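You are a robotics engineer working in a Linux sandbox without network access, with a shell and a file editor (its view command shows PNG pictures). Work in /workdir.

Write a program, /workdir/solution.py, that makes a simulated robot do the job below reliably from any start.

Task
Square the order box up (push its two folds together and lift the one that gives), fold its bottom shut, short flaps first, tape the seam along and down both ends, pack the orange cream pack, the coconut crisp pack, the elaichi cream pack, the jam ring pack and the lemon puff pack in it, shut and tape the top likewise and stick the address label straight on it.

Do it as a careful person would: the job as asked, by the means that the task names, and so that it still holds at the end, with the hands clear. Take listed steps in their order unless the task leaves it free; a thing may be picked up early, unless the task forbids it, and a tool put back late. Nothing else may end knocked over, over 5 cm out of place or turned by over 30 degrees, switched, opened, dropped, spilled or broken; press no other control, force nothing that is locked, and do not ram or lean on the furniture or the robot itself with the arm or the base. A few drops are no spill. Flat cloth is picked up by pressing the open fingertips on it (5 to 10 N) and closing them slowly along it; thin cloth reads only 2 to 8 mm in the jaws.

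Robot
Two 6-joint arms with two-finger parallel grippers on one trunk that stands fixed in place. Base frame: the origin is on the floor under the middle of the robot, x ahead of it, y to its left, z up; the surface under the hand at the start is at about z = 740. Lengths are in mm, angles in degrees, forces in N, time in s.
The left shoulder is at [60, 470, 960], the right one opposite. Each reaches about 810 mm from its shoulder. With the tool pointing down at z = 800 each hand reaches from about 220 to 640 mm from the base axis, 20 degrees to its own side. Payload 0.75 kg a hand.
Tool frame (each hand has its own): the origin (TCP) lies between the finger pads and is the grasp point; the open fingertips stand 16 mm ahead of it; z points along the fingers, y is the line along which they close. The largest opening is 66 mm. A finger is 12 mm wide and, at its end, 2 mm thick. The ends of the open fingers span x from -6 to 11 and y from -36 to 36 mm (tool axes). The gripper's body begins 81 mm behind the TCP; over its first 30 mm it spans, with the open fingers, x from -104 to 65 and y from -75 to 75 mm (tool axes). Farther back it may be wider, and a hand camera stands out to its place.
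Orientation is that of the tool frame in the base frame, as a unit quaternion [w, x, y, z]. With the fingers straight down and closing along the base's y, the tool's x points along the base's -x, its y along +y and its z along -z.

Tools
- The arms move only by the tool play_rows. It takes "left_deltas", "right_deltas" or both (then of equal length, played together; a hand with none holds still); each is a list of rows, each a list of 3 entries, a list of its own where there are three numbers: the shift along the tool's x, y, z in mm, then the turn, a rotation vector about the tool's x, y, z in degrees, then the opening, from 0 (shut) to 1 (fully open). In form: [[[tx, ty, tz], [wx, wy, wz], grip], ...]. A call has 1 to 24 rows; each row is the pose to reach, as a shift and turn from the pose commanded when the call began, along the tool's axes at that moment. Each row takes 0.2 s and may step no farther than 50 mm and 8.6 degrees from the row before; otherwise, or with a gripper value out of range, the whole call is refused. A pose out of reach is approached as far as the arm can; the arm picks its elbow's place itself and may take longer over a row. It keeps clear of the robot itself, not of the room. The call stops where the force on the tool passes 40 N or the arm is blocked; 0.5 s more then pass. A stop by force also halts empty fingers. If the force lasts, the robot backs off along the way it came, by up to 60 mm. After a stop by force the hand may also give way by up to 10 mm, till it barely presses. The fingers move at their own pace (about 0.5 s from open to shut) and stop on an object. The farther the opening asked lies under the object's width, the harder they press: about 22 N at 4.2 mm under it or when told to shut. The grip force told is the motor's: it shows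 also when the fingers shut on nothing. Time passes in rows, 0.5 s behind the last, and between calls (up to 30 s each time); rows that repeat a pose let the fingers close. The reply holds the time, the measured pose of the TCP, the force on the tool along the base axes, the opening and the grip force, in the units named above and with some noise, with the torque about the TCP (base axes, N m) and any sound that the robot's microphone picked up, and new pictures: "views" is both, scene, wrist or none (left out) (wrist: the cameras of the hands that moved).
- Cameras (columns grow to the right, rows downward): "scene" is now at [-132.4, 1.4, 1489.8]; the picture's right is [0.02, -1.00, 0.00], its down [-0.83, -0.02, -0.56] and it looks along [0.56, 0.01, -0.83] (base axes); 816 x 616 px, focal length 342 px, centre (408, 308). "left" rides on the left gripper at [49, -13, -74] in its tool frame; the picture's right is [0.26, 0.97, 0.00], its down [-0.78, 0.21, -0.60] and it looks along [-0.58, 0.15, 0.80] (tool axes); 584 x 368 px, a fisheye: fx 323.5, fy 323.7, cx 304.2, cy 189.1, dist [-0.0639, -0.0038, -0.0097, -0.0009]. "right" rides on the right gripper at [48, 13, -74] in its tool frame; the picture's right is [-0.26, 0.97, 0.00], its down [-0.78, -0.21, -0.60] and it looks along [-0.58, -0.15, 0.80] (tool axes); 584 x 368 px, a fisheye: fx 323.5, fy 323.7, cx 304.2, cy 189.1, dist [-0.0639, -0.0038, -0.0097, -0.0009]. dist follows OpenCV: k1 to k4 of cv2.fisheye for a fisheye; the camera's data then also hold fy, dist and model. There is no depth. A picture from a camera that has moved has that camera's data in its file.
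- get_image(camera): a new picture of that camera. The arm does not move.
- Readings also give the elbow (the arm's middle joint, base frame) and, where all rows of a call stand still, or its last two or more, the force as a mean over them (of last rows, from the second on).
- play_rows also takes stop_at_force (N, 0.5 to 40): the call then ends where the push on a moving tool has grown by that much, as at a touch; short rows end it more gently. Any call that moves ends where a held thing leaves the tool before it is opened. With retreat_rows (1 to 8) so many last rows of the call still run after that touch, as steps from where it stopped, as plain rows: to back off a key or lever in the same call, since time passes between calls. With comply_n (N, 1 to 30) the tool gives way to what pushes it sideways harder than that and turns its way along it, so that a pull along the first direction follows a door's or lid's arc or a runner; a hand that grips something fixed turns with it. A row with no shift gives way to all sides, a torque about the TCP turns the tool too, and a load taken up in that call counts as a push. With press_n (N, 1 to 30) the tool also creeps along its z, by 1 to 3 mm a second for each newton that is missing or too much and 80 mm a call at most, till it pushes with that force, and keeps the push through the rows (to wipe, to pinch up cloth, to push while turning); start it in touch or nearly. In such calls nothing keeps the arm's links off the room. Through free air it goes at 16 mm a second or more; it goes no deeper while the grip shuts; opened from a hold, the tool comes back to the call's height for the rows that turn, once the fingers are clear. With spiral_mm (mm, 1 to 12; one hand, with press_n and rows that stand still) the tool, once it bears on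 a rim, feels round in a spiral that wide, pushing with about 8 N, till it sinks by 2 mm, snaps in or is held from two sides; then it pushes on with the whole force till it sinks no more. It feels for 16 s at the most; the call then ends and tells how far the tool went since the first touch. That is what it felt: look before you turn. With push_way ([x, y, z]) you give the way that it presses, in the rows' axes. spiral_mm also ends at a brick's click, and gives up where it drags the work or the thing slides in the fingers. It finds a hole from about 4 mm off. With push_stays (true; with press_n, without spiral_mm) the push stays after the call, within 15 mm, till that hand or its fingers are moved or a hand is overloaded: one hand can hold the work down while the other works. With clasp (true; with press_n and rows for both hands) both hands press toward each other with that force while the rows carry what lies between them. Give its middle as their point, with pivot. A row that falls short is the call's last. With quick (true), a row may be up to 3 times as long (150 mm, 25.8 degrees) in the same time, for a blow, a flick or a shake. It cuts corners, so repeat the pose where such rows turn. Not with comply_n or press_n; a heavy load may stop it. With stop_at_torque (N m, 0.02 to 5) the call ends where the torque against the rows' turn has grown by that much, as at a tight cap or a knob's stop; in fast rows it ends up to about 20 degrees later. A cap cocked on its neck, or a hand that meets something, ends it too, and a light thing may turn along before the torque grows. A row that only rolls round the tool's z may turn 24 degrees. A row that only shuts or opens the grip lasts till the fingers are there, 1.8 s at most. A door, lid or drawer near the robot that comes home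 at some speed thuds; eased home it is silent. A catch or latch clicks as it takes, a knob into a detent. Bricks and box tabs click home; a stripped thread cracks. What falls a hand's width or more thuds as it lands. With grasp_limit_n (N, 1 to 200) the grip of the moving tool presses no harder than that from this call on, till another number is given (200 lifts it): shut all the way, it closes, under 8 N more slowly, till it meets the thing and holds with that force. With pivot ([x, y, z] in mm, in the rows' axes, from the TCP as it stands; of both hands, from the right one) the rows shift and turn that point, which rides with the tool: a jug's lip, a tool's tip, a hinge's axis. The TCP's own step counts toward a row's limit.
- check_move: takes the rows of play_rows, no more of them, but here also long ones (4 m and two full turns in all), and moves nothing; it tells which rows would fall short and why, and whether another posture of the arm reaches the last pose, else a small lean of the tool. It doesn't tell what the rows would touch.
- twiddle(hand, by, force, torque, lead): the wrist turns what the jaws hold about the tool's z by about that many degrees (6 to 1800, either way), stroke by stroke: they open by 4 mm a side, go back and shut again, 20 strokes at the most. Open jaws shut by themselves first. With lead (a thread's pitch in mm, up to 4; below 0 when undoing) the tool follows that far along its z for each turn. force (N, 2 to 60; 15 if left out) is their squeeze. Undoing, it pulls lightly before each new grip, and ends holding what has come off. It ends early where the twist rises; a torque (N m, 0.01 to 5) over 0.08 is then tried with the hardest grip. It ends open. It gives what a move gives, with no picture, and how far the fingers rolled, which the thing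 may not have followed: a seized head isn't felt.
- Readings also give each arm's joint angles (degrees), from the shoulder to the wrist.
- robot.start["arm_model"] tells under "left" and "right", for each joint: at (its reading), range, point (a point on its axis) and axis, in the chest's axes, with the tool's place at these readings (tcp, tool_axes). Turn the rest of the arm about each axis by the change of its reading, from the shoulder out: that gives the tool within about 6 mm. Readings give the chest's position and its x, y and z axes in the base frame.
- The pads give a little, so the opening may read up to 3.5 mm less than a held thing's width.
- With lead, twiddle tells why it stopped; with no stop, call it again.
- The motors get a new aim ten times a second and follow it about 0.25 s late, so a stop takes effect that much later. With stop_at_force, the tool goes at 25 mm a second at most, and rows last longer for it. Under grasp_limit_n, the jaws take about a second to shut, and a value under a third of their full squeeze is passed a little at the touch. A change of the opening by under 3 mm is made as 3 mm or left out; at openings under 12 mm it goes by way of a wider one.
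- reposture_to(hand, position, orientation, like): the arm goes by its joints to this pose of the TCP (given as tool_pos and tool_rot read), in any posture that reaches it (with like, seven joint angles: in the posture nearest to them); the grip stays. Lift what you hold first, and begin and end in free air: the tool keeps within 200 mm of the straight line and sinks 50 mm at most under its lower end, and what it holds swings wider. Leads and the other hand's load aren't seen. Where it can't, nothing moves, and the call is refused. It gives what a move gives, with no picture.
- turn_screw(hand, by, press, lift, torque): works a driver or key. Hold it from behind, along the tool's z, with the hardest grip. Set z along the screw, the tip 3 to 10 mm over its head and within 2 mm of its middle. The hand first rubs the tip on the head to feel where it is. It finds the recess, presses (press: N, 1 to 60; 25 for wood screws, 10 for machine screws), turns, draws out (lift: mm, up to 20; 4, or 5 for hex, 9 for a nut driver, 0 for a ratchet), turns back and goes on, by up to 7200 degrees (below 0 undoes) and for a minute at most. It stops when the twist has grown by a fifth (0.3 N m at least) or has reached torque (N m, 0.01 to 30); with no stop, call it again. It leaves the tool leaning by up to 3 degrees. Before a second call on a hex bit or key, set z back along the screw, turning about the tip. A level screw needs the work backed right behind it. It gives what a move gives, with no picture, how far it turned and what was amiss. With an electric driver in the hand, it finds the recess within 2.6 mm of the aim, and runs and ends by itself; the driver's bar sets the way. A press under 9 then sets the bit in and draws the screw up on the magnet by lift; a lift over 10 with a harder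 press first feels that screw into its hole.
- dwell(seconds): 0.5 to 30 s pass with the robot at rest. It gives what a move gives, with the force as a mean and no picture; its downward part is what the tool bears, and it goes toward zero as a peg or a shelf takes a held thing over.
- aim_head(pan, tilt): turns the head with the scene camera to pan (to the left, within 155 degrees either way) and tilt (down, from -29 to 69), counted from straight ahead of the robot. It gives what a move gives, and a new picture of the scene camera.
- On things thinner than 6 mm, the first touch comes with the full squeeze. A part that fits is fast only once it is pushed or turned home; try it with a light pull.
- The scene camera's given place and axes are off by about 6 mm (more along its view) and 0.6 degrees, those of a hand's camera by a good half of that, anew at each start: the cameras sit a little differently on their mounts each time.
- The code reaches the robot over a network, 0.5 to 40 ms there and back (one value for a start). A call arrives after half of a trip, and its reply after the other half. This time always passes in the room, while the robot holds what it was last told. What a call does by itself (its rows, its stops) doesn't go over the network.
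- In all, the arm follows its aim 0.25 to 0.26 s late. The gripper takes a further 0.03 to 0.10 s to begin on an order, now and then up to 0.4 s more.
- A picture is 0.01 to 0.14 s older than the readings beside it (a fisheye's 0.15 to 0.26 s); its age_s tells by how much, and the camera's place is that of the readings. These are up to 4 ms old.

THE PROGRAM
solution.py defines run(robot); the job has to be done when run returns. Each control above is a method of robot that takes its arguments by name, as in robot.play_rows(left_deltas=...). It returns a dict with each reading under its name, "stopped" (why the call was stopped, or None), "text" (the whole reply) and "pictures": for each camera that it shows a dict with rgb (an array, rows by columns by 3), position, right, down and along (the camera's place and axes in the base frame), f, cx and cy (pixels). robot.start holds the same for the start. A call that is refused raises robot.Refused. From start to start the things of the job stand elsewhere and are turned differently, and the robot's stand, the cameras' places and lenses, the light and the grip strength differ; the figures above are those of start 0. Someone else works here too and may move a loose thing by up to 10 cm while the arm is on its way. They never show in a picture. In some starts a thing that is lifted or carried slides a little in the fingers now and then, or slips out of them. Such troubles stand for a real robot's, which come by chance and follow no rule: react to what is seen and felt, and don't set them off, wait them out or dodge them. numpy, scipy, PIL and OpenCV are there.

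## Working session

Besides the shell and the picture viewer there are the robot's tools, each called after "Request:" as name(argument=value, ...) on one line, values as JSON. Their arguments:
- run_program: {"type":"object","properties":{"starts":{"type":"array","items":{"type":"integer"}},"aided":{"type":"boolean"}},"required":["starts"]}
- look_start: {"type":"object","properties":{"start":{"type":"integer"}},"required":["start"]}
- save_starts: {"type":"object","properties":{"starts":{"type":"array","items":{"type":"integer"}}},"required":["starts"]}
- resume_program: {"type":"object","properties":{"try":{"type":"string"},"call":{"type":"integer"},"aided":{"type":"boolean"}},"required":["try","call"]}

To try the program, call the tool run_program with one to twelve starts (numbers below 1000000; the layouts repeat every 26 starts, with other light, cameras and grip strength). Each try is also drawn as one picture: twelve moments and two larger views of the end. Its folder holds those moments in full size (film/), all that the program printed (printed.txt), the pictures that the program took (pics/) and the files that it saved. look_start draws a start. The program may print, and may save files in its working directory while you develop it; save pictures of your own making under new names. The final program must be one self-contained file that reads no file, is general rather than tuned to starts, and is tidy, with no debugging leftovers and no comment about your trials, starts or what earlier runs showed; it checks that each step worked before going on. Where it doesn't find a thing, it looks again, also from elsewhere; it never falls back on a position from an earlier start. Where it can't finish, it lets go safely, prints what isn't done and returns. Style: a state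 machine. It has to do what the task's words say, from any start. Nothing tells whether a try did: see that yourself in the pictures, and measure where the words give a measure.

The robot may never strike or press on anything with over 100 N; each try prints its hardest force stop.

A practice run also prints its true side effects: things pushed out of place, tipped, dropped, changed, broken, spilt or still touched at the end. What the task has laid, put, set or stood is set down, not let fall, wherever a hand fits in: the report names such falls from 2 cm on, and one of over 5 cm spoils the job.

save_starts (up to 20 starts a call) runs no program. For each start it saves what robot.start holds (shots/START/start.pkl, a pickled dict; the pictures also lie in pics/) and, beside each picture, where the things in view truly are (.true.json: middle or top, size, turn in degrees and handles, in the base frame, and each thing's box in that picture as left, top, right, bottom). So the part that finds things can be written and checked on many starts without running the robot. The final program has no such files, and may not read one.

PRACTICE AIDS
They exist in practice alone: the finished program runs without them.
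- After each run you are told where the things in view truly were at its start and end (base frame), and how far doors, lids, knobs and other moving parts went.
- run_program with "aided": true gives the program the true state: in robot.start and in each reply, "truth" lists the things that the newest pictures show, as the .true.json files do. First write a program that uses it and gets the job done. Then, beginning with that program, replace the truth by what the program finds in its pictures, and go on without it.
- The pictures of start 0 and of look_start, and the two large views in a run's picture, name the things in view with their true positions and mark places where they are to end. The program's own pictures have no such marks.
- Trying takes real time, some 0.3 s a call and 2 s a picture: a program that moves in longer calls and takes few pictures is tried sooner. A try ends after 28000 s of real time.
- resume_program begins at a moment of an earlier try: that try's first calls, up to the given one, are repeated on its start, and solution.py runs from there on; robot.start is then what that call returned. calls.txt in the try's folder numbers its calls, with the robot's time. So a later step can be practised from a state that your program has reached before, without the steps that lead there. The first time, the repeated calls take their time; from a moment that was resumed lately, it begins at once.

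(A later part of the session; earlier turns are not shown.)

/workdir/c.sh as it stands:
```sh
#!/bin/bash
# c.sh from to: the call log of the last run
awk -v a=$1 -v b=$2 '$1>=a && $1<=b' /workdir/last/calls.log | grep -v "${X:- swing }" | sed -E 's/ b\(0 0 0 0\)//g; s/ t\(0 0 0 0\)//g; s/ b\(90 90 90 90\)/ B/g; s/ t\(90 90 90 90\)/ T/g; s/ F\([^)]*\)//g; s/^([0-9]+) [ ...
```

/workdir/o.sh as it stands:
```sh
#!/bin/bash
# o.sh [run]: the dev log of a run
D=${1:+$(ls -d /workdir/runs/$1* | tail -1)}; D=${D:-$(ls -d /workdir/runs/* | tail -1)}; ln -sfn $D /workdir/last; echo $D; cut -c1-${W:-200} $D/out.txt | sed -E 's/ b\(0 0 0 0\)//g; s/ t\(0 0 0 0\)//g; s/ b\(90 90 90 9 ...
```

```bash
cd /workdir; ./o.sh 094_start17 >/dev/null; ./c.sh 617 626 | cut -c1-200; W=190 N=400 ./o.sh 094_start10 | sed -n '/pack try0/,$p' | grep -v "fit \|see_pack\|pack try" | head -70
```

```text
617 come_to_pack:2206 look left
618 come_to_pack:2211 L(412 409 833) lag(0 -1 1) push(0 0 -1) o57   [381.9 36.9 yaw92.1 r0 s92 B t(0 0 1 0)]
620 confirm:1481 look left
621 come_to_pack:2213 L(413 409 790) lag(0 -1 1) push(0 0 0) o57   [381.9 36.9 yaw92.1 r0 s92 B t(0 0 1 0)]
622 take_pack:2179 L(412 409 790) lag(0 0 0) push(-1 1 2) o46   [381.9 36.9 yaw92.1 r0 s92 B t(0 0 1 0)]
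625 take_pack:2186 L(412 409 821) lag(0 1 1) push(1 0 -2) o36   [381.9 36.9 yaw92.1 r0 s92 B t(0 0 1 0)]
626 lift_off:409 L(412 417 1015) lag(0 0 1) push(2 0 -1) o36   [381.7 36.8 yaw92.0 r0 s92 B t(0 0 1 0)]
    436 see_box [380.0 39.9 yaw91.1 r0 s90 B] c0.19 T[377.4 36.2 yaw90.4 r0 s90 B]
    453 see_box [380.2 40.1 yaw91.1 r0 s90 B] c0.19 T[378.4 34.2 yaw91.0 r0 s92 B t(0 0 1 0)]
    466 see_box [380.2 38.8 yaw91.3 r0 s90 B] c0.18 T[378.5 34.2 yaw91.1 r0 s92 B t(0 0 1 0)]
    485 see_box [380.0 40.6 yaw91.0 r0 s90 B] c0.19 T[378.4 34.2 yaw91.0 r0 s92 B t(0 0 1 0)]
    498 see_box [380.2 38.8 yaw91.3 r0 s90 B] c0.18 T[378.5 34.2 yaw91.1 r0 s92 B t(0 0 1 0)]
    518 see_box [380.2 39.4 yaw91.3 r0 s90 B] c0.19 T[378.4 34.2 yaw91.0 r0 s92 B t(0 0 1 0)]
    531 see_box [380.5 38.9 yaw91.3 r0 s90 B] c0.18 T[378.5 34.2 yaw91.1 r0 s92 B t(0 0 1 0)]
    550 see_box [380.2 39.4 yaw91.3 r0 s90 B] c0.19 T[378.3 34.2 yaw91.1 r0 s92 B t(0 0 1 0)]
    563 see_box [380.4 38.7 yaw91.3 r0 s90 B] c0.17 T[378.5 34.2 yaw91.1 r0 s92 B t(0 0 1 0)]
    582 see_box [380.2 39.4 yaw91.2 r0 s90 B] c0.18 T[378.3 34.2 yaw91.1 r0 s92 B t(0 0 1 0)]
== 593 present_box try0 t=942 real=972 [378.5 34.2 yaw91.1 r0 s92 B t(0 0 1 0)]
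    595 see_box [380.4 39.1 yaw91.3 r0 s90 B] c0.17 T[378.5 34.2 yaw91.1 r0 s92 B t(0 0 1 0)]
    613 see_box [372.2 -120.6 yaw137.1 r0 s90 B] c0.13 T[373.3 -125.0 yaw136.8 r0 s92 B t(0 -1 1 0)]
    627 see_box [375.3 -113.9 yaw136.8 r0 s90 B] c0.14 T[376.2 -117.9 yaw136.7 r0 s92 B t(0 -1 1 0)]
== 627 shut_flaps try0 t=990 real=1029 [376.2 -117.9 yaw136.7 r0 s92 B t(0 -1 1 0)]
    629 see_box [375.3 -113.7 yaw136.9 r0 s90 B] c0.14 T[376.2 -117.9 yaw136.7 r0 s92 B t(0 -1 1 0)]
    629 see_flaps [374.8 -114.7 yaw136.7 r0 s90 B t(96 0 3 0)] T[376.2 -117.9 yaw136.7 r0 s92 B t(0 -1 1 0)]
    648 see_box [374.3 -113.4 yaw136.6 r0 s90 B T] c0.18 T[376.2 -117.8 yaw136.8 r0 s92 B t(89 -10 89 0)]
== 648 tape_seam try0 t=1036 real=1075 [376.2 -117.8 yaw136.8 r0 s92 B t(89 -10 89 0)]
    650 see_box [374.5 -113.8 yaw136.9 r0 s90 B T] c0.18 T[376.0 -117.7 yaw136.7 r0 s92 B t(89 -10 89 0)]
    656 see_box [374.1 -112.0 yaw137.2 r0 s90 B t(50 88 50 88)] c0.18 T[374.3 -115.1 yaw135.7 r0 s90 B t(50 88 54 0)]
== 656 present_box try1 t=1049 real=1093 [374.3 -115.1 yaw135.7 r0 s90 B t(50 88 54 0)]
    658 see_box [374.4 -112.2 yaw137.2 r0 s90 B t(50 88 50 88)] c0.18 T[374.3 -115.1 yaw135.7 r0 s90 B t(50 88 54 0)]
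== 658 shut_flaps try1 t=1053 real=1098 [374.3 -115.1 yaw135.7 r0 s90 B t(50 88 54 0)]
    660 see_box [374.4 -112.2 yaw137.1 r0 s90 B t(50 88 50 88)] c0.18 T[374.3 -115.1 yaw135.7 r0 s90 B t(50 88 54 0)]
    660 see_flaps [375.4 -113.0 yaw136.8 r0 s90 B t(51 0 54 0)] T[374.3 -115.1 yaw135.7 r0 s90 B t(51 0 54 0)]
    677 see_box [373.4 -113.0 yaw136.6 r0 s90 B T] c0.19 T[375.6 -117.6 yaw136.6 r0 s92 B t(91 -14 90 0)]
== 677 tape_seam try1 t=1097 real=1134 [375.6 -117.6 yaw136.6 r0 s92 B t(91 -14 90 0)]
    679 see_box [373.4 -112.5 yaw136.2 r0 s90 B T] c0.19 T[375.6 -117.6 yaw136.6 r0 s92 B t(91 -14 90 0)]
    685 see_box [373.4 -112.1 yaw137.1 r0 s90 B t(50 88 50 88)] c0.17 T[373.6 -114.8 yaw135.6 r0 s90 B t(50 88 55 0)]
== 685 present_box try2 t=1110 real=1147 [373.6 -114.8 yaw135.6 r0 s90 B t(50 88 55 0)]
    687 see_box [373.6 -112.1 yaw137.0 r0 s90 B t(50 88 50 88)] c0.17 T[373.6 -114.8 yaw135.6 r0 s90 B t(50 88 55 0)]
== 687 shut_flaps try2 t=1113 real=1152 [373.6 -114.8 yaw135.6 r0 s90 B t(50 88 55 0)]
    689 see_box [373.6 -112.1 yaw137.0 r0 s90 B t(50 88 50 88)] c0.17 T[373.6 -114.8 yaw135.6 r0 s90 B t(50 88 55 0)]
    689 see_flaps [374.9 -112.7 yaw136.8 r0 s90 B t(51 0 54 0)] T[373.6 -114.8 yaw135.6 r0 s90 B t(51 0 55 0)]
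    706 see_box [373.1 -112.2 yaw136.4 r0 s90 B T] c0.19 T[375.1 -117.4 yaw136.7 r0 s92 B t(91 -14 91 0)]
== 706 tape_seam try2 t=1157 real=1184 [375.1 -117.4 yaw136.7 r0 s92 B t(91 -14 91 0)]
    708 see_box [373.3 -112.2 yaw136.3 r0 s90 B T] c0.19 T[375.0 -117.4 yaw136.7 r0 s92 B t(91 -14 91 0)]
    714 see_box [372.9 -111.8 yaw137.1 r0 s90 B t(50 88 50 88)] c0.17 T[373.0 -114.1 yaw135.6 r0 s90 B t(50 88 55 0)]
== 714 present_box try3 t=1169 real=1198 [373.0 -114.1 yaw135.6 r0 s90 B t(50 88 55 0)]
    716 see_box [373.1 -111.8 yaw137.1 r0 s90 B t(50 88 50 88)] c0.17 T[373.0 -114.1 yaw135.6 r0 s90 B t(50 88 55 0)]
== 716 shut_flaps try3 t=1173 real=1201 [373.0 -114.1 yaw135.6 r0 s90 B t(50 88 55 0)]
    718 see_box [373.4 -112.0 yaw137.1 r0 s90 B t(50 88 50 88)] c0.17 T[373.0 -114.1 yaw135.6 r0 s90 B t(50 88 55 0)]
    718 see_flaps [374.1 -112.5 yaw136.8 r0 s90 B t(51 0 54 0)] T[373.0 -114.1 yaw135.6 r0 s90 B t(51 0 55 0)]
    735 see_box [373.0 -111.7 yaw136.4 r0 s90 B T] c0.19 T[374.7 -116.6 yaw136.5 r0 s92 B t(91 -14 91 0)]
== 735 tape_seam try3 t=1217 real=1235 [374.7 -116.6 yaw136.5 r0 s92 B t(91 -14 91 0)]
    737 see_box [372.5 -111.9 yaw136.3 r0 s90 B T] c0.19 T[374.7 -116.6 yaw136.5 r0 s92 B t(91 -14 91 0)]
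    743 see_box [372.9 -111.9 yaw137.0 r0 s90 B t(50 88 50 88)] c0.17 T[373.0 -113.6 yaw135.4 r0 s90 B t(50 88 55 0)]
== 743 present_box try4 t=1230 real=1247 [373.0 -113.6 yaw135.4 r0 s90 B t(50 88 55 0)]
    745 see_box [372.6 -111.7 yaw137.0 r0 s90 B t(50 88 50 88)] c0.17 T[373.0 -113.6 yaw135.4 r0 s90 B t(50 88 55 0)]
== 745 shut_flaps try4 t=1233 real=1250 [373.0 -113.6 yaw135.4 r0 s90 B t(50 88 55 0)]
    747 see_box [372.6 -111.7 yaw137.0 r0 s90 B t(50 88 50 88)] c0.17 T[373.0 -113.6 yaw135.4 r0 s90 B t(50 88 55 0)]
    747 see_flaps [373.4 -111.9 yaw136.8 r0 s90 B t(51 0 54 0)] T[373.0 -113.6 yaw135.4 r0 s90 B t(51 0 55 0)]
    764 see_box [372.1 -111.7 yaw136.5 r0 s90 B T] c0.19 T[374.3 -116.5 yaw136.5 r0 s92 B t(91 -15 91 0)]
== 764 tape_seam try4 t=1277 real=1283 [374.3 -116.5 yaw136.5 r0 s92 B t(91 -15 91 0)]
    766 see_box [371.9 -111.5 yaw136.4 r0 s90 B T] c0.19 T[374.3 -116.5 yaw136.5 r0 s92 B t(91 -15 91 0)]
    772 see_box [372.3 -111.5 yaw136.9 r0 s90 B t(50 88 50 88)] c0.17 T[372.3 -113.8 yaw135.5 r0 s90 B t(50 88 55 0)]
== 772 present_box try5 t=1290 real=1298 [372.3 -113.8 yaw135.5 r0 s90 B t(50 88 55 0)]
    774 see_box [372.1 -111.3 yaw136.8 r0 s90 B t(50 88 50 88)] c0.17 T[372.3 -113.8 yaw135.5 r0 s90 B t(50 88 55 0)]
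== 774 shut_flaps try5 t=1294 real=1301 [372.3 -113.8 yaw135.5 r0 s90 B t(50 88 55 0)]
    776 see_box [372.1 -111.3 yaw136.8 r0 s90 B t(50 88 50 88)] c0.17 T[372.3 -113.8 yaw135.5 r0 s90 B t(50 88 55 0)]
    776 see_flaps [373.1 -111.7 yaw136.8 r0 s90 B t(51 0 54 0)] T[372.3 -113.8 yaw135.5 r0 s90 B t(51 0 55 0)]
    793 see_box [371.6 -111.7 yaw136.4 r0 s90 B T] c0.18 T[373.9 -116.3 yaw136.5 r0 s92 B t(91 -14 91 0)]
== 793 tape_seam try5 t=1338 real=1337 [373.9 -116.3 yaw136.5 r0 s92 B t(91 -14 91 0)]
    795 see_box [371.6 -111.3 yaw136.4 r0 s90 B T] c0.19 T[373.9 -116.2 yaw136.5 r0 s92 B t(91 -14 91 0)]
    801 see_box [371.7 -110.9 yaw136.7 r0 s90 B t(50 88 50 88)] c0.17 T[372.1 -113.2 yaw135.2 r0 s90 B t(50 88 55 0)]
== 801 present_box try6 t=1350 real=1350 [372.1 -113.2 yaw135.2 r0 s90 B t(50 88 55 0)]
    803 see_box [371.7 -110.9 yaw136.8 r0 s90 B t(50 88 50 88)] c0.17 T[372.1 -113.2 yaw135.2 r0 s90 B t(50 88 55 0)]
== 803 shut_flaps try6 t=1354 real=1353 [372.1 -113.2 yaw135.2 r0 s90 B t(50 88 55 0)]
    805 see_box [371.7 -110.7 yaw136.8 r0 s90 B t(50 88 50 88)] c0.17 T[372.1 -113.2 yaw135.2 r0 s90 B t(50 88 55 0)]
```

```bash
cd /workdir; W=190 N=400 ./o.sh 094_start14 | grep -E "^==|!!|see_box|see_flaps|END" | sed -n '/present_box try0/,$p' | grep -v "pack try\|c0.1[0-9] T.*r0 s92 B t(0 0 1 0)" | cut -c1-170| head -70; cat src/e_box.py
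```

```text
== 196 present_box try0 t=329 real=445 [385.6 -35.8 yaw88.0 r180 s92]
    198 see_box [388.5 -28.3 yaw88.6 r180 s90] c0.19 T[385.6 -35.6 yaw88.0 r180 s92]
    216 see_box [374.4 -118.6 yaw136.2 r180 s90] c0.17 T[371.7 -121.6 yaw136.3 r180 s89 b(0 -1 0 1)]
== 216 shut_flaps try0 t=360 real=491 [371.7 -121.6 yaw136.3 r180 s89 b(0 -1 0 1)]
    218 see_box [374.4 -118.6 yaw136.2 r180 s90] c0.17 T[371.7 -121.6 yaw136.3 r180 s89 b(0 -1 0 1)]
    218 see_flaps [374.1 -118.8 yaw136.2 r180 s90 b(0 0 -3 0)] T[371.7 -121.6 yaw136.3 r180 s89 b(0 -1 0 1)]
    241 see_box [373.5 -116.7 yaw135.6 r180 s90 b(0 88 0 88)] c0.20 T[370.4 -119.8 yaw135.7 r180 s89 b(0 88 0 89)]
    241 see_flaps [373.5 -116.7 yaw135.7 r180 s90 b(0 87 0 87)] T[370.4 -119.8 yaw135.7 r180 s89 b(0 87 0 89)]
    262 see_box [385.9 -109.1 yaw142.3 r180 s90 B] c0.16 T[385.1 -115.6 yaw142.6 r180 s92 B t(0 0 -1 0)]
== 262 tape_seam try0 t=474 real=610 [385.1 -115.6 yaw142.6 r180 s92 B t(0 0 -1 0)]
    264 see_box [385.2 -109.1 yaw142.6 r180 s90 B] c0.16 T[385.1 -115.6 yaw142.6 r180 s92 B t(0 0 -1 0)]
    284 see_box [384.5 -109.5 yaw142.3 r180 s90 B] c0.16 T[384.1 -116.2 yaw142.5 r180 s92 B]
== 351 check_tape try0 t=601 real=697 [383.7 -115.3 yaw142.9 r180 s92 B]
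    383 see_box [383.4 -108.9 yaw142.9 r180 s90 B] c0.16 T[383.8 -115.3 yaw142.9 r180 s90 B]
== 392 stand_upright try0 t=651 real=733 [382.3 -115.1 yaw143.2 r180 s90 B]
    394 see_box [383.4 -108.7 yaw142.9 r180 s90 B] c0.16 T[382.3 -115.1 yaw143.2 r180 s90 B]
    407 see_box [389.5 -30.4 yaw89.4 r180 s90 B] c0.16 T[387.0 -39.0 yaw89.1 r180 s92 B]
    432 see_box [383.7 40.5 yaw90.6 r0 s90 B] c0.17 T[380.4 34.1 yaw89.9 r0 s90 B]
    434 see_box [383.7 40.7 yaw90.6 r0 s90 B] c0.17 T[380.4 34.1 yaw89.9 r0 s90 B]
== 591 present_box try0 t=927 real=976 [381.0 32.2 yaw90.4 r0 s92 B t(0 0 1 0)]
    611 see_box [374.3 -120.9 yaw138.2 r0 s90 B] c0.11 T[374.3 -127.2 yaw138.2 r0 s92 B t(0 -1 1 1)]
    625 see_box [375.1 -114.6 yaw136.6 r0 s90 B] c0.12 T[375.8 -121.4 yaw136.6 r0 s92 B t(0 -1 1 1)]
== 625 shut_flaps try0 t=974 real=1024 [375.8 -121.4 yaw136.6 r0 s92 B t(0 -1 1 1)]
    627 see_box [374.9 -114.3 yaw136.8 r0 s90 B] c0.12 T[375.8 -121.4 yaw136.6 r0 s92 B t(0 -1 1 1)]
    627 see_flaps [374.9 -114.3 yaw136.8 r0 s90 B] T[375.8 -121.4 yaw136.6 r0 s92 B t(0 -1 1 1)]
    670 see_box [343.7 -111.2 yaw55.9 r0 s90 B T] c0.12 T[356.6 -173.4 yaw146.9 r0 s92 B t(6 89 43 86)]
== 670 tape_seam try0 t=1074 real=1107 [356.6 -173.4 yaw146.9 r0 s92 B t(6 89 43 86)]
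    672 see_box [343.7 -111.2 yaw55.9 r0 s90 B T] c0.11 T[356.6 -173.4 yaw146.9 r0 s92 B t(6 89 43 86)]
    678 see_box [359.7 -133.6 yaw133.9 r0 s90 B T] c0.19 T[362.7 -139.5 yaw133.9 r0 s92 B t(90 90 41 85)]
    691 see_box [383.7 -122.4 yaw142.1 r0 s90 B T] c0.14 T[386.0 -127.9 yaw142.3 r0 s92 B t(2 88 38 84)]
  !! at tape_seam:2087/hold_box:2033/approach:1491/reach:682/travel:657/swing:346
  !! 697 tape_seam: stopped (left hand): the held thing left the tool
== 704 tape_seam try1 t=1132 real=1154 [403.7 -111.0 yaw126.9 r0 s90 B t(90 90 38 90)]
    706 see_box [405.5 -105.4 yaw128.5 r0 s90 B T] c0.19 T[403.7 -111.0 yaw126.9 r0 s90 B t(90 90 38 90)]
    709 see_box [404.9 -108.8 yaw129.2 r0 s90 B t(50 88 50 88)] c0.17 T[403.7 -111.0 yaw126.9 r0 s90 B t(50 88 38 88)]
== 709 present_box try1 t=1138 real=1165 [403.7 -111.0 yaw126.9 r0 s90 B t(50 88 38 88)]
    711 see_box [404.9 -108.5 yaw129.2 r0 s90 B t(50 88 50 88)] c0.17 T[403.7 -111.0 yaw126.9 r0 s90 B t(50 88 38 88)]
    725 see_box [388.5 -108.9 yaw134.1 r0 s90 B t(50 88 50 88)] c0.14 T[390.0 -113.0 yaw133.9 r0 s92 B t(0 88 38 84)]
    734 see_box [387.3 -118.3 yaw133.4 r0 s90 B t(50 88 50 88)] c0.13 T[388.9 -121.8 yaw133.1 r0 s91 B t(2 88 37 84)]
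    743 see_box [381.2 -123.2 yaw135.5 r0 s90 B t(50 88 50 88)] c0.12 T[383.4 -126.5 yaw135.3 r0 s91 B t(2 88 37 84)]
    753 see_box [384.0 -123.5 yaw135.3 r0 s90 B t(50 88 50 88)] c0.13 T[386.0 -127.1 yaw135.1 r0 s91 B t(2 88 37 84)]
== 753 shut_flaps try1 t=1205 real=1218 [386.0 -127.1 yaw135.1 r0 s91 B t(2 88 37 84)]
    755 see_box [384.0 -123.5 yaw135.3 r0 s90 B t(50 88 50 88)] c0.13 T[386.0 -127.1 yaw135.1 r0 s91 B t(2 88 37 84)]
    755 see_flaps [384.8 -123.0 yaw135.3 r0 s90 B t(0 84 42 81)] T[386.0 -127.1 yaw135.1 r0 s91 B t(2 88 37 84)]
    777 see_box [362.3 -151.9 yaw139.9 r0 s90 B T] c0.14 T[364.6 -157.3 yaw140.7 r0 s91 B t(41 88 46 88)]
  !! at shut_flaps:1978
  !! 777 shut_flaps: the long flaps have not gone down
== 784 shut_flaps try2 t=1269 real=1260 [362.7 -156.4 yaw139.9 r0 s91 B t(50 88 46 87)]
    786 see_box [361.9 -152.4 yaw139.7 r0 s90 B t(50 88 50 88)] c0.17 T[362.7 -156.4 yaw139.9 r0 s91 B t(50 88 46 87)]
    786 see_flaps [362.2 -152.4 yaw139.8 r0 s90 B t(21 87 48 84)] T[362.7 -156.4 yaw139.9 r0 s91 B t(21 87 46 87)]
  !! at shut_flaps:1963/start_long_flaps:2000/approach_both:1499/approach:1491/reach:682/posture_for:676
  !! 787 shut_flaps: the left arm has no posture for [363. -21. 967.]
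== 791 shut_flaps try3 t=1281 real=1272 [362.7 -156.4 yaw139.9 r0 s91 B t(21 87 46 87)]
    793 see_box [362.2 -152.4 yaw139.8 r0 s90 B t(21 87 48 84)] c0.19 T[362.7 -156.4 yaw139.9 r0 s91 B t(21 87 46 87)]
    793 see_flaps [362.2 -152.4 yaw139.8 r0 s90 B t(21 87 48 84)] T[362.7 -156.4 yaw139.9 r0 s91 B t(21 87 46 87)]
  !! at shut_flaps:1963/start_long_flaps:2000/approach_both:1499/approach:1491/reach:682/posture_for:676
  !! 794 shut_flaps: the left arm has no posture for [363. -21. 967.]
== 798 shut_flaps try4 t=1294 real=1286 [362.7 -156.4 yaw139.9 r0 s91 B t(21 87 46 87)]
    800 see_box [362.2 -152.4 yaw139.8 r0 s90 B t(21 87 48 84)] c0.19 T[362.7 -156.4 yaw139.9 r0 s91 B t(21 87 46 87)]
    800 see_flaps [362.2 -152.4 yaw139.8 r0 s90 B t(21 87 48 84)] T[362.7 -156.4 yaw139.9 r0 s91 B t(21 87 46 87)]
  !! at shut_flaps:1963/start_long_flaps:2000/approach_both:1499/approach:1491/reach:682/posture_for:676
  !! 801 shut_flaps: the left arm has no posture for [363. -21. 967.]
== 805 shut_flaps try5 t=1306 real=1301 [362.7 -156.4 yaw139.9 r0 s91 B t(21 87 46 87)]
    807 see_box [362.1 -152.4 yaw139.9 r0 s90 B t(21 87 48 84)] c0.19 T[362.7 -156.4 yaw139.9 r0 s91 B t(21 87 46 87)]
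    807 see_flaps [362.1 -152.4 yaw139.9 r0 s90 B t(21 87 48 84)] T[362.7 -156.4 yaw139.9 r0 s91 B t(21 87 46 87)]
  !! at shut_flaps:1963/start_long_flaps:2000/approach_both:1499/approach:1491/reach:682/posture_for:676
  !! 808 shut_flaps: the left arm has no posture for [363. -21. 967.]
== 812 shut_flaps try6 t=1319 real=1313 [362.7 -156.4 yaw139.9 r0 s91 B t(21 87 46 87)]
    814 see_box [362.1 -152.4 yaw139.8 r0 s90 B t(21 87 48 84)] c0.19 T[362.7 -156.4 yaw139.9 r0 s91 B t(21 87 46 87)]
    814 see_flaps [362.4 -152.4 yaw139.8 r0 s90 B t(21 87 48 84)] T[362.7 -156.4 yaw139.9 r0 s91 B t(21 87 46 87)]


# ------------------------------------------------------------ seeing the box

UPRIGHT, LYING, BOTTOM_UP = 0, 90, 180
OPEN, SHUT = (0, 0, 0, 0), (90, 90, 90, 90)
FLAP = 91.0


@dataclass(frozen=True)
class Box:
    """The order box. Its axes are its length, front to back, and bottom to top.

    Walls and flaps are listed as front, left, back, right; a flap is open at 0 and shut at 90 degrees."""
    x: float
    y: float
    yaw: float
    roll: float = LYING
    shear: float = 90.0
    bottom: tuple = OPEN
    top: tuple = OPEN

    @cached_property
    def axes(self):
        return turn(Z * self.yaw) @ turn(X * self.roll)

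    @cached_property
    def panels(self):
        """The four corners of each wall and each flap, with the box resting on the table."""
        side = vec(-cosd(self.shear), sind(self.shear), 0) * 180
        folds = [vec(-130, -90, 0), vec(130, -90, 0), vec(130, -90, 0) + side, vec(-130, -90, 0) + side]
        walls, flaps = [], []
        for i in range(4):
            out = np.cross(unit(folds[(i + 1) % 4] - folds[i]), Z)
            a, b = folds[i] + 2 * out, folds[(i + 1) % 4] + 2 * out
            half = Z * (49 if i % 2 else 53)
            walls.append([a - half, b - half, b + half, a + half])
            for up, angle in ((-1, self.bottom[i]), (1, self.top[i])):
                reach = FLAP * (Z * up * cosd(angle) - out * sind(angle))
                flaps.append([a + up * half, a + up * half + reach, b + up * half + reach, b + up * half])
        corners = np.array(walls + flaps) @ self.axes.T
        return corners + vec(self.x, self.y, TABLE + 2 * (self.roll != BOTTOM_UP) - corners[..., 2].min())

    @property
    def centre(self):
        return self.panels[0].mean(0) + 92 * self.axes[:, 1]

    @property
    def level_axes(self):
        """The directions along and across the box on the table."""
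        return turn(Z * self.yaw).T[:2]

    @property
    def end(self):
        """Which end is up."""
        return 'bottom' if self.roll == BOTTOM_UP else 'top'

    @property
    def lid(self):
        """The middle of the upper face."""
        return self.centre + Z * (180 * sind(self.shear) - 87 if self.roll == LYING else 55)

    @property
    def block(self):
        axes = turn(Z * self.yaw)
        corners = self.panels.reshape(-1, 3) @ axes
        return Block(axes @ (corners.min(0) + corners.max(0)) / 2, np.ptp(corners, axis=0) + 4, axes)

    @property
    def ajar(self):
        """The box with its long flaps sprung back after they were shut."""
        return replace(self, **{self.end: (50, 88, 50, 88)})

    @property
    def site(self):
        return self.x, self.y, self.yaw

    def at(self, site, part=1.0):
        """The box after this part of the way to a site (x, y, yaw)."""
        return replace(self, x=self.x + (site[0] - self.x) * part, y=self.y + (site[1] - self.y) * part,
                       yaw=self.yaw + (site[2] - self.yaw) * part)

    def is_at(self, site, mm, degrees):
        return np.hypot(self.x - site[0], self.y - site[1]) < mm and abs(self.yaw - site[2]) < degrees

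    def hides(self, eye, points):
        """Which points lie behind the card as seen from the eye."""
        origin = self.panels[:, 0]
        sides = self.panels[:, [1, 3]] - origin[:, None]
        sizes = np.linalg.norm(sides, axis=2)
        normal = np.cross(sides[:, 0], sides[:, 1]) / sizes.prod(1)[:, None]
        rays = points - eye
        depth = ((origin - eye) * normal).sum(1) / (rays @ normal.T + 1e-9)
        hits = np.einsum('npk,psk->nps', eye + depth[..., None] * rays[:, None] - origin, sides) / sizes
        behind = np.abs(np.einsum('npk,pk->np', points[:, None] - origin, normal)) > 3
        return (behind & (depth < 1) & (depth > 0) & ((hits > 1) & (hits < sizes - 1)).all(2)).any(1)

    def edges(self, eye, pitch=10.0):
        """The ends of short pieces of the edges and creases that can be seen from the eye."""
        pieces = []
        for corners in self.panels:
            for a, b in zip(corners[:3], corners[1:]):
                marks = np.linspace(a, b, int(np.linalg.norm(b - a) / pitch) + 1)
                pieces.append(np.stack([marks[:-1], marks[1:]], 1))
        pieces = np.concatenate(pieces)
        return pieces[~self.hides(eye, pieces.mean(1))]

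    def with_flap(self, end, i, angle):
        angles = list(getattr(self, end))
        angles[i] = angle
        return replace(self, **{end: tuple(angles)})


def chroma(view):
    """Log brightness, warmth (red over blue) and redness (red over green) of each pixel."""
    log = np.log(view.rgb.astype(np.float32) + 4)
    return log.mean(2), log[..., 0] - log[..., 2], log[..., 0] - log[..., 1]


class EdgeMap:
    """How clearly a picture shows an edge or a thin line, at each pixel and in each of 16 directions."""

    def __init__(self, view):
        self.view = view
        bright, warm, _ = chroma(view)
        rows, columns = np.mgrid[-10:11, -10:11].astype(np.float32)
        fine = []
        for angle in np.arange(16) * 180 / 16:
            along, across = columns * cosd(angle) + rows * sind(angle), rows * cosd(angle) - columns * sind(angle)
            bell = np.exp(-along ** 2 / 32 - across ** 2 / 2.4)
            step, line = bell * across, bell * (across ** 2 - (bell * across ** 2).sum() / bell.sum())
            energy = np.sqrt(sum((weight * cv2.filter2D(channel, -1, kernel / np.abs(kernel).sum())) ** 2
                                 for channel, kernel, weight in ((bright, step, 1), (bright, line, 1.3), (warm, step, 2))))
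            strength = energy / (energy + 0.04)
            fine.append(strength - cv2.GaussianBlur(strength, (0, 0), 4))
        self.fine = np.array(fine)
        self.wide = np.array([cv2.GaussianBlur(cv2.dilate(layer, np.ones((3, 3))), (0, 0), 1.2) for layer in fine])

    def outline(self, box, pitch=10.0):
        """A box's visible pieces of edge, and the pixels that each stands for; overlapping ones share them."""
        pieces = box.edges(self.view.p, pitch)
        ends = self.view.pixel(pieces)
        run, middle = ends[:, 1] - ends[:, 0], ends.mean(1)
        length = np.linalg.norm(run, axis=1) + 1e-6
        way, apart = run / length[:, None], middle[None] - middle[:, None]
        along = np.abs((apart * way[:, None]).sum(2))
        across = apart[..., 0] * way[:, None, 1] - apart[..., 1] * way[:, None, 0]
        overlap = np.clip((length + length[:, None]) / 2 - along, 0, np.minimum(length, length[:, None]))
        shared = (overlap * np.exp(-across ** 2 / 8) * (way @ way.T) ** 16).sum(1)
        return pieces, length ** 2 / shared

    def strength(self, pieces, maps):
        ends = self.view.pixel(pieces)
        run, middle = ends[..., 1, :] - ends[..., 0, :], ends.mean(-2)
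        layer = np.rint(np.arctan2(run[..., 1], run[..., 0]) * 16 / np.pi) % 16
        return map_coordinates(maps, [layer, middle[..., 1], middle[..., 0]], order=1)

    def rate(self, box):
        pieces, weights = self.outline(box)
        return (self.strength(pieces, self.fine) - 0.06) @ weights

    def clarity(self, box):
        pieces, weights = self.outline(box)
        return self.strength(pieces, self.fine) @ weights / weights.sum()

    def settle(self, box, reach=4.0):
        """Shifts and turns a box till its edges lie on those of the picture."""
        (pieces, weights), middle = self.outline(box), vec(box.x, box.y, 0)
        steps, best = lattice(*[(-1, 0, 1)] * 3) * (1, 1, 0.4), np.zeros(3)
        while reach > 0.2:
            tries = best + steps * reach
            turns = Rotation.from_rotvec(tries[:, 2:] * Z, degrees=True).as_matrix()
            moved = np.einsum('tij,nej->tnei', turns, pieces - middle) + (middle + tries * (1, 1, 0))[:, None, None]
            pick = (self.strength(moved, self.fine) @ weights).argmax()
            best, reach = tries[pick], reach * (0.5 if pick == 13 else 0.95)
        return replace(box, x=box.x + best[0], y=box.y + best[1], yaw=box.yaw + best[2])

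    def search(self, box, reach, swing):
        """The best place for a box of this shape within a reach (mm) and a swing (degrees) of where it is given."""
        shifts = lattice(*[np.arange(-reach, reach + 1, 8)] * 2, [0])
        found = []
        for yaw in box.yaw + np.arange(-swing, swing + 1, 3):
            pieces, weights = self.outline(replace(box, yaw=yaw), 30)
            scores = (self.strength(pieces + shifts[:, None, None], self.wide) - 0.1) @ weights
            found += [(scores[i], box.x + shifts[i, 0], box.y + shifts[i, 1], yaw) for i in scores.argsort()[-2:]]
        return max((self.settle(replace(box, x=x, y=y, yaw=yaw)) for _, x, y, yaw in sorted(found)[-5:]), key=self.rate)

    def fit_flaps(self, box, end, which, angles=range(-12, 150, 3)):
        for i in which:
            box = max((box.with_flap(end, i, angle) for angle in angles), key=self.rate)
        return box

    def fit_shear(self, box, angles):
        return max((replace(box, shear=angle) for angle in angles), key=self.rate)
```

```bash
cd /workdir; ./o.sh 094_start14 >/dev/null; W=250 ./c.sh 627 680 | cut -c1-230; ./o.sh 094_start16 >/dev/null;  grep -E "^==|!!" last/out.txt | tail -14 | cut -c1-150
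```

```text
627 seek:1412 look scene
628 approach:1490 L(281 -19 976) lag(0 0 1) push(0 1 0) o33   [375.8 -121.4 yaw136.6 r0 s92 B t(0 -1 1 1)]
634 approach:1490 R(470 -202 976) lag(-1 0 1) push(1 0 -1) o0   [375.8 -121.4 yaw136.6 r0 s92 B t(0 -1 1 1)]
639 approach:1492 look scene
640 pin_short_flaps:2013 L(302 -57 892) lag(-7 -4 3) push(2 0 -4) o34 | R(438 -172 895) lag(2 -3 4) push(0 4 -7) o0   [375.8 -121.5 yaw136.7 r0 s92 B t(0 58 1 58)]
641 pin_short_flaps:2013 L(309 -64 861) lag(-8 -4 -2) push(0 4 -1) o33 | R(429 -163 865) lag(-1 1 0) push(1 0 -4) o0   [375.9 -121.4 yaw136.7 r0 s92 B t(0 91 1 87)]
642 pin_short_flaps:2014 L(303 -46 815) lag(1 0 1) push(-4 4 -2) o33   [375.2 -120.9 yaw136.8 r0 s92 B t(0 145 1 88)]
643 pin_short_flaps:2015 R(437 -189 860) lag(-9 6 -4) push(4 -2 -13) o0   [375.1 -120.8 yaw136.7 r0 s92 B t(0 145 1 93)]
645 pin_short_flaps:2017 L(289 -33 968) lag(1 0 0) push(-1 1 1) o33   [375.1 -120.7 yaw136.7 r0 s92 B t(0 88 1 94)]
646 pin_short_flaps:2024 L(289 -32 967) lag(1 1 -1) push(-1 1 1) o47   [375.1 -120.8 yaw136.8 r0 s92 B t(0 88 1 95)]
653 pin_short_flaps:2026 L(381 15 928) lag(-1 0 1) push(1 -1 -1) o47   [375.1 -120.8 yaw136.8 r0 s92 B t(0 88 1 95)]
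654 pin_short_flaps:2027 L(354 -19 929) lag(-2 -1 0) push(-3 -2 -1) o48   [371.4 -131.3 yaw141.4 r0 s92 B t(9 88 1 95)]
655 lift_off:409 R(482 -228 972) lag(0 1 -1) push(-1 -1 1) o0   [365.4 -142.6 yaw146.4 r0 s92 B t(4 88 1 87)]
656 pin_short_flaps:2024 R(482 -228 972) lag(0 1 -1) push(-1 -1 1) o0   [365.4 -142.6 yaw146.4 r0 s92 B t(4 88 1 87)]
661 pin_short_flaps:2026 R(276 -177 952) lag(7 10 25) push(4 3 -24) o0   [365.1 -143.0 yaw146.5 r0 s92 B t(4 88 7 86)]
662 pin_short_flaps:2027 R(297 -146 939) lag(-1 11 15) push(3 -2 -12) o0   [365.2 -143.1 yaw146.5 r0 s92 B t(4 88 32 86)]
663 shut_flaps:1965 L(323 -46 865) lag(12 8 -4) push(-2 -2 -5) o46 | R(349 -123 868) lag(-3 3 -1) push(-3 -6 -3) o0   [356.7 -173.1 yaw147.1 r0 s92 B t(6 89 74 88)]
665 shut_flaps:1967 L(322 -47 865) lag(12 7 -5) push(-3 0 -12) o46   [356.7 -173.3 yaw146.9 r0 s92 B t(6 89 74 88)]
666 lift_off:409 R(353 -183 938) lag(-1 0 -1) push(0 0 1) o0   [356.7 -173.4 yaw146.9 r0 s92 B t(6 89 43 86)]
670 seek:1412 look scene
672 seek:1412 look scene
673 lift_off:409 L(314 -54 920) lag(3 0 1) push(-1 2 0) o46   [352.2 -177.1 yaw149.2 r0 s92 B t(5 89 41 85)]
678 seek:1412 look scene
679 approach:1490 L(255 519 1098) lag(-2 0 -1) push(3 0 1) o53   [362.7 -139.5 yaw133.9 r0 s92 B t(90 90 41 85)]
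  !! 578 pack: the lemon puff pack has been moved
== 584 pack try1 t=904 real=940 [382.6 38.4 yaw91.4 r0 s90 b(90 90 90 90) t(0 0 0 0)]
== 623 present_box try0 t=950 real=983 [383.3 36.5 yaw92.0 r0 s92 b(90 90 90 90) t(0 0 1 0)]
== 643 shut_flaps try0 t=977 real=1010 [376.3 -122.9 yaw137.3 r0 s92 b(90 90 90 90) t(1 -1 1 0)]
  !! at shut_flaps:1978
  !! 688 shut_flaps: the long flaps have not gone down
== 695 shut_flaps try1 t=1092 real=1095 [365.5 -131.6 yaw143.0 r0 s92 b(90 90 90 90) t(50 88 53 88)]
== 716 tape_seam try0 t=1135 real=1131 [365.4 -131.6 yaw143.0 r0 s92 b(90 90 90 90) t(90 90 90 90)]
== 801 check_tape try0 t=1254 real=1222 [365.5 -131.8 yaw143.0 r0 s92 b(90 90 90 90) t(90 90 90 90)]
== 841 take_label try0 t=1301 real=1245 [365.7 -131.4 yaw143.0 r0 s92 b(90 90 90 90) t(90 90 90 90)]
== 875 lay_label try0 t=1352 real=1276 [403.0 49.4 yaw93.5 r0 s92 b(90 90 90 90) t(90 90 90 90)]
== 893 rub_label try0 t=1382 real=1301 [407.5 5.7 yaw90.2 r0 s92 b(90 90 90 90) t(90 90 90 90)]
== 917 return_gun try0 t=1428 real=1330 
  !! 952 The box is packed, taped and labelled.
```

```bash
cd /workdir; for d in runs/09[234]_start*; do grep -E "pin_short_flaps:20(1[0-9]|2[0-9]|[0-9][0-9]) L" $d/calls.log | head -0; a=$(grep -n "pin_short_flaps" $d/calls.log | grep -v swing | grep " L(" | grep -v " R(" | sed -n 5p | sed -E 's/ F\([^)]*\)//g; s/b\(90 90 90 90\)//; s/.*pin_short_flaps:[0-9]+//'); [ -n "$a" ] && echo "${d#runs/} $a"; done | cut -c1-170
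```

```text
094_start11  L(376 12 927) lag(-2 0 0) push(1 -1 0) o48   [373.4 -122.8 yaw137.1 r0 s92  t(0 88 0 95)]
094_start12  L(378 10 928) lag(-2 0 1) push(2 -3 -2) o48   [378.7 -120.5 yaw138.0 r0 s92  t(0 88 1 93)]
094_start14  L(381 15 928) lag(-1 0 1) push(1 -1 -1) o47   [375.1 -120.8 yaw136.8 r0 s92  t(0 88 1 95)]
094_start15  L(381 16 928) lag(-2 0 1) push(2 -1 -1) o47   [376.5 -110.3 yaw137.2 r0 s92  t(0 88 1 94)]
094_start16  L(377 9 928) lag(-2 -1 1) push(1 -1 -1) o47   [374.8 -122.1 yaw137.1 r0 s92  t(0 88 0 95)]
094_start2  L(377 12 927) lag(-2 -1 0) push(1 0 0) o48   [379.5 -117.6 yaw137.3 r0 s92  t(0 88 0 94)]
094_start5  L(381 17 927) lag(-2 0 -1) push(0 0 0) o48   [375.8 -115.6 yaw136.4 r0 s92  t(0 88 1 96)]
```

```bash
cd /workdir; for d in runs/094_start{2,5,11,12,14,15,16}; do echo ${d#runs/}; grep -E "pin_short_flaps|shut_flaps|lift_off" $d/calls.log | grep -v "swing\|look" | grep -A6 -m1 -E "pin_short_flaps:2026 L" | sed -E 's/ F\([^)]*\)//g; s/b\(90 90 90 90\)//; s/ [^ ]*\/([a-z_]+:[0-9]+) / \1 /; s/r0 s9[0-9]//' | awk 'NR==2||NR==3||NR>=5' | cut -c1-190; done; grep -h -o '"[a-z_]*friction[a-z_]*"' -r shots | head -1
```

```text
094_start2
716 pin_short_flaps:2027 L(345 -24 928) lag(-8 -3 -1) push(-2 -2 -1) o48   [371.6 -134.4 yaw145.8   t(6 88 0 94)]
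717 lift_off:409 R(482 -229 977) lag(0 1 3) push(0 0 -3) o0   [371.1 -135.0 yaw146.0   t(6 88 0 88)]
723 pin_short_flaps:2026 R(268 -191 927) lag(-2 0 0) push(1 1 0) o0   [370.8 -135.8 yaw146.5   t(6 88 5 87)]
724 pin_short_flaps:2027 R(297 -161 923) lag(0 -1 -1) push(1 1 1) o0   [373.6 -130.3 yaw144.1   t(8 88 31 87)]
725 shut_flaps:1965 L(319 -63 883) lag(12 -7 14) push(-7 12 -9) o50 | R(345 -126 867) lag(-5 3 -2) push(0 -3 -4) o0   [373.1 -129.2 yaw144.0   t(66 90 90 90)]
094_start5
692 pin_short_flaps:2027 L(350 -18 930) lag(-5 -1 1) push(-1 -5 -3) o48   [370.3 -130.7 yaw143.5   t(8 88 1 96)]
693 lift_off:409 R(481 -228 976) lag(0 0 3) push(1 1 -2) o0   [369.8 -132.3 yaw143.9   t(8 88 1 88)]
699 pin_short_flaps:2026 R(268 -185 930) lag(-1 -1 2) push(7 9 -8) o0   [368.8 -133.8 yaw144.5   t(8 88 3 87)]
700 pin_short_flaps:2027 R(295 -155 922) lag(-3 -1 -2) push(4 4 0) o0   [370.2 -131.0 yaw143.4   t(8 88 32 87)]
701 shut_flaps:1965 L(321 -58 884) lag(11 -6 15) push(-7 11 -10) o50 | R(343 -119 867) lag(-8 5 -2) push(1 -4 -4) o0   [369.9 -129.6 yaw143.1   t(70 90 90 90)]
094_start11
641 pin_short_flaps:2027 L(346 -24 930) lag(-6 -3 1) push(-1 -4 -2) o48   [368.0 -135.8 yaw143.4   t(8 88 0 95)]
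642 lift_off:409 R(479 -232 974) lag(0 0 1) push(-1 0 1) o0   [366.9 -137.4 yaw143.9   t(8 88 0 88)]
648 pin_short_flaps:2026 R(267 -192 929) lag(0 -1 1) push(3 5 -3) o0   [366.5 -138.3 yaw144.1   t(8 88 2 88)]
649 pin_short_flaps:2027 R(293 -161 923) lag(-2 0 -2) push(3 3 1) o0   [368.4 -135.5 yaw143.3   t(9 88 31 88)]
650 shut_flaps:1965 L(311 -62 874) lag(4 -4 5) push(-4 8 -6) o48 | R(341 -126 867) lag(-7 4 -2) push(1 -3 -4) o0   [368.4 -134.6 yaw143.0   t(78 90 90 90)]
094_start12
642 pin_short_flaps:2027 L(348 -27 929) lag(-6 -3 0) push(-1 -4 -2) o48   [372.9 -136.2 yaw145.4   t(7 88 1 93)]
643 lift_off:409 R(483 -232 976) lag(1 1 3) push(0 0 -2) o0   [372.6 -137.1 yaw145.6   t(8 88 1 88)]
649 pin_short_flaps:2026 R(269 -193 926) lag(-1 0 -1) push(-1 -2 2) o0   [372.0 -138.1 yaw146.1   t(7 88 4 87)]
650 pin_short_flaps:2027 R(297 -164 922) lag(-1 -1 -3) push(2 1 2) o0   [373.6 -135.3 yaw144.9   t(8 88 32 87)]
651 shut_flaps:1965 L(320 -66 886) lag(11 -7 17) push(-6 10 -12) o50 | R(344 -127 867) lag(-8 4 -3) push(1 -3 -4) o0   [372.6 -133.6 yaw144.2   t(66 90 90 90)]
094_start14
654 pin_short_flaps:2027 L(354 -19 929) lag(-2 -1 0) push(-3 -2 -1) o48   [371.4 -131.3 yaw141.4   t(9 88 1 95)]
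655 lift_off:409 R(482 -228 972) lag(0 1 -1) push(-1 -1 1) o0   [365.4 -142.6 yaw146.4   t(4 88 1 87)]
661 pin_short_flaps:2026 R(276 -177 952) lag(7 10 25) push(4 3 -24) o0   [365.1 -143.0 yaw146.5   t(4 88 7 86)]
662 pin_short_flaps:2027 R(297 -146 939) lag(-1 11 15) push(3 -2 -12) o0   [365.2 -143.1 yaw146.5   t(4 88 32 86)]
663 shut_flaps:1965 L(323 -46 865) lag(12 8 -4) push(-2 -2 -5) o46 | R(349 -123 868) lag(-3 3 -1) push(-3 -6 -3) o0   [356.7 -173.1 yaw147.1   t(6 89 74 88)]
094_start15
811 pin_short_flaps:2027 L(350 -19 928) lag(-6 -2 -1) push(-1 -4 -2) o48   [368.3 -126.7 yaw145.6   t(6 88 1 95)]
812 lift_off:409 R(482 -228 972) lag(-1 0 -1) push(0 0 1) o0   [367.8 -127.7 yaw146.0   t(7 88 1 87)]
818 pin_short_flaps:2026 R(270 -186 928) lag(-1 0 1) push(2 3 -2) o0   [367.1 -128.6 yaw146.5   t(6 88 6 87)]
819 pin_short_flaps:2027 R(298 -157 923) lag(-1 -1 -2) push(4 5 -1) o0   [369.3 -124.0 yaw144.5   t(8 88 32 87)]
820 shut_flaps:1965 L(323 -59 886) lag(12 -7 17) push(-6 9 -12) o50 | R(346 -122 867) lag(-7 3 -2) push(1 -2 -5) o0   [368.7 -122.5 yaw144.2   t(67 90 90 90)]
094_start16
672 pin_short_flaps:2027 L(346 -26 928) lag(-6 -3 -1) push(-2 -1 -1) o48   [369.6 -136.3 yaw144.0   t(7 88 0 95)]
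673 lift_off:409 R(477 -234 974) lag(-1 0 0) push(0 0 1) o0   [369.1 -137.5 yaw144.5   t(8 88 0 88)]
679 pin_short_flaps:2026 R(264 -192 927) lag(-1 -1 0) push(2 1 -1) o0   [368.0 -138.8 yaw145.3   t(7 88 4 88)]
680 pin_short_flaps:2027 R(292 -161 922) lag(-2 0 -3) push(1 -2 4) o0   [370.1 -135.3 yaw144.0   t(8 88 32 88)]
681 shut_flaps:1965 L(320 -65 889) lag(14 -7 20) push(-6 9 -13) o50 | R(342 -127 867) lag(-6 4 -2) push(-1 -5 -3) o0   [369.7 -135.0 yaw143.7   t(61 90 90 90)]
```

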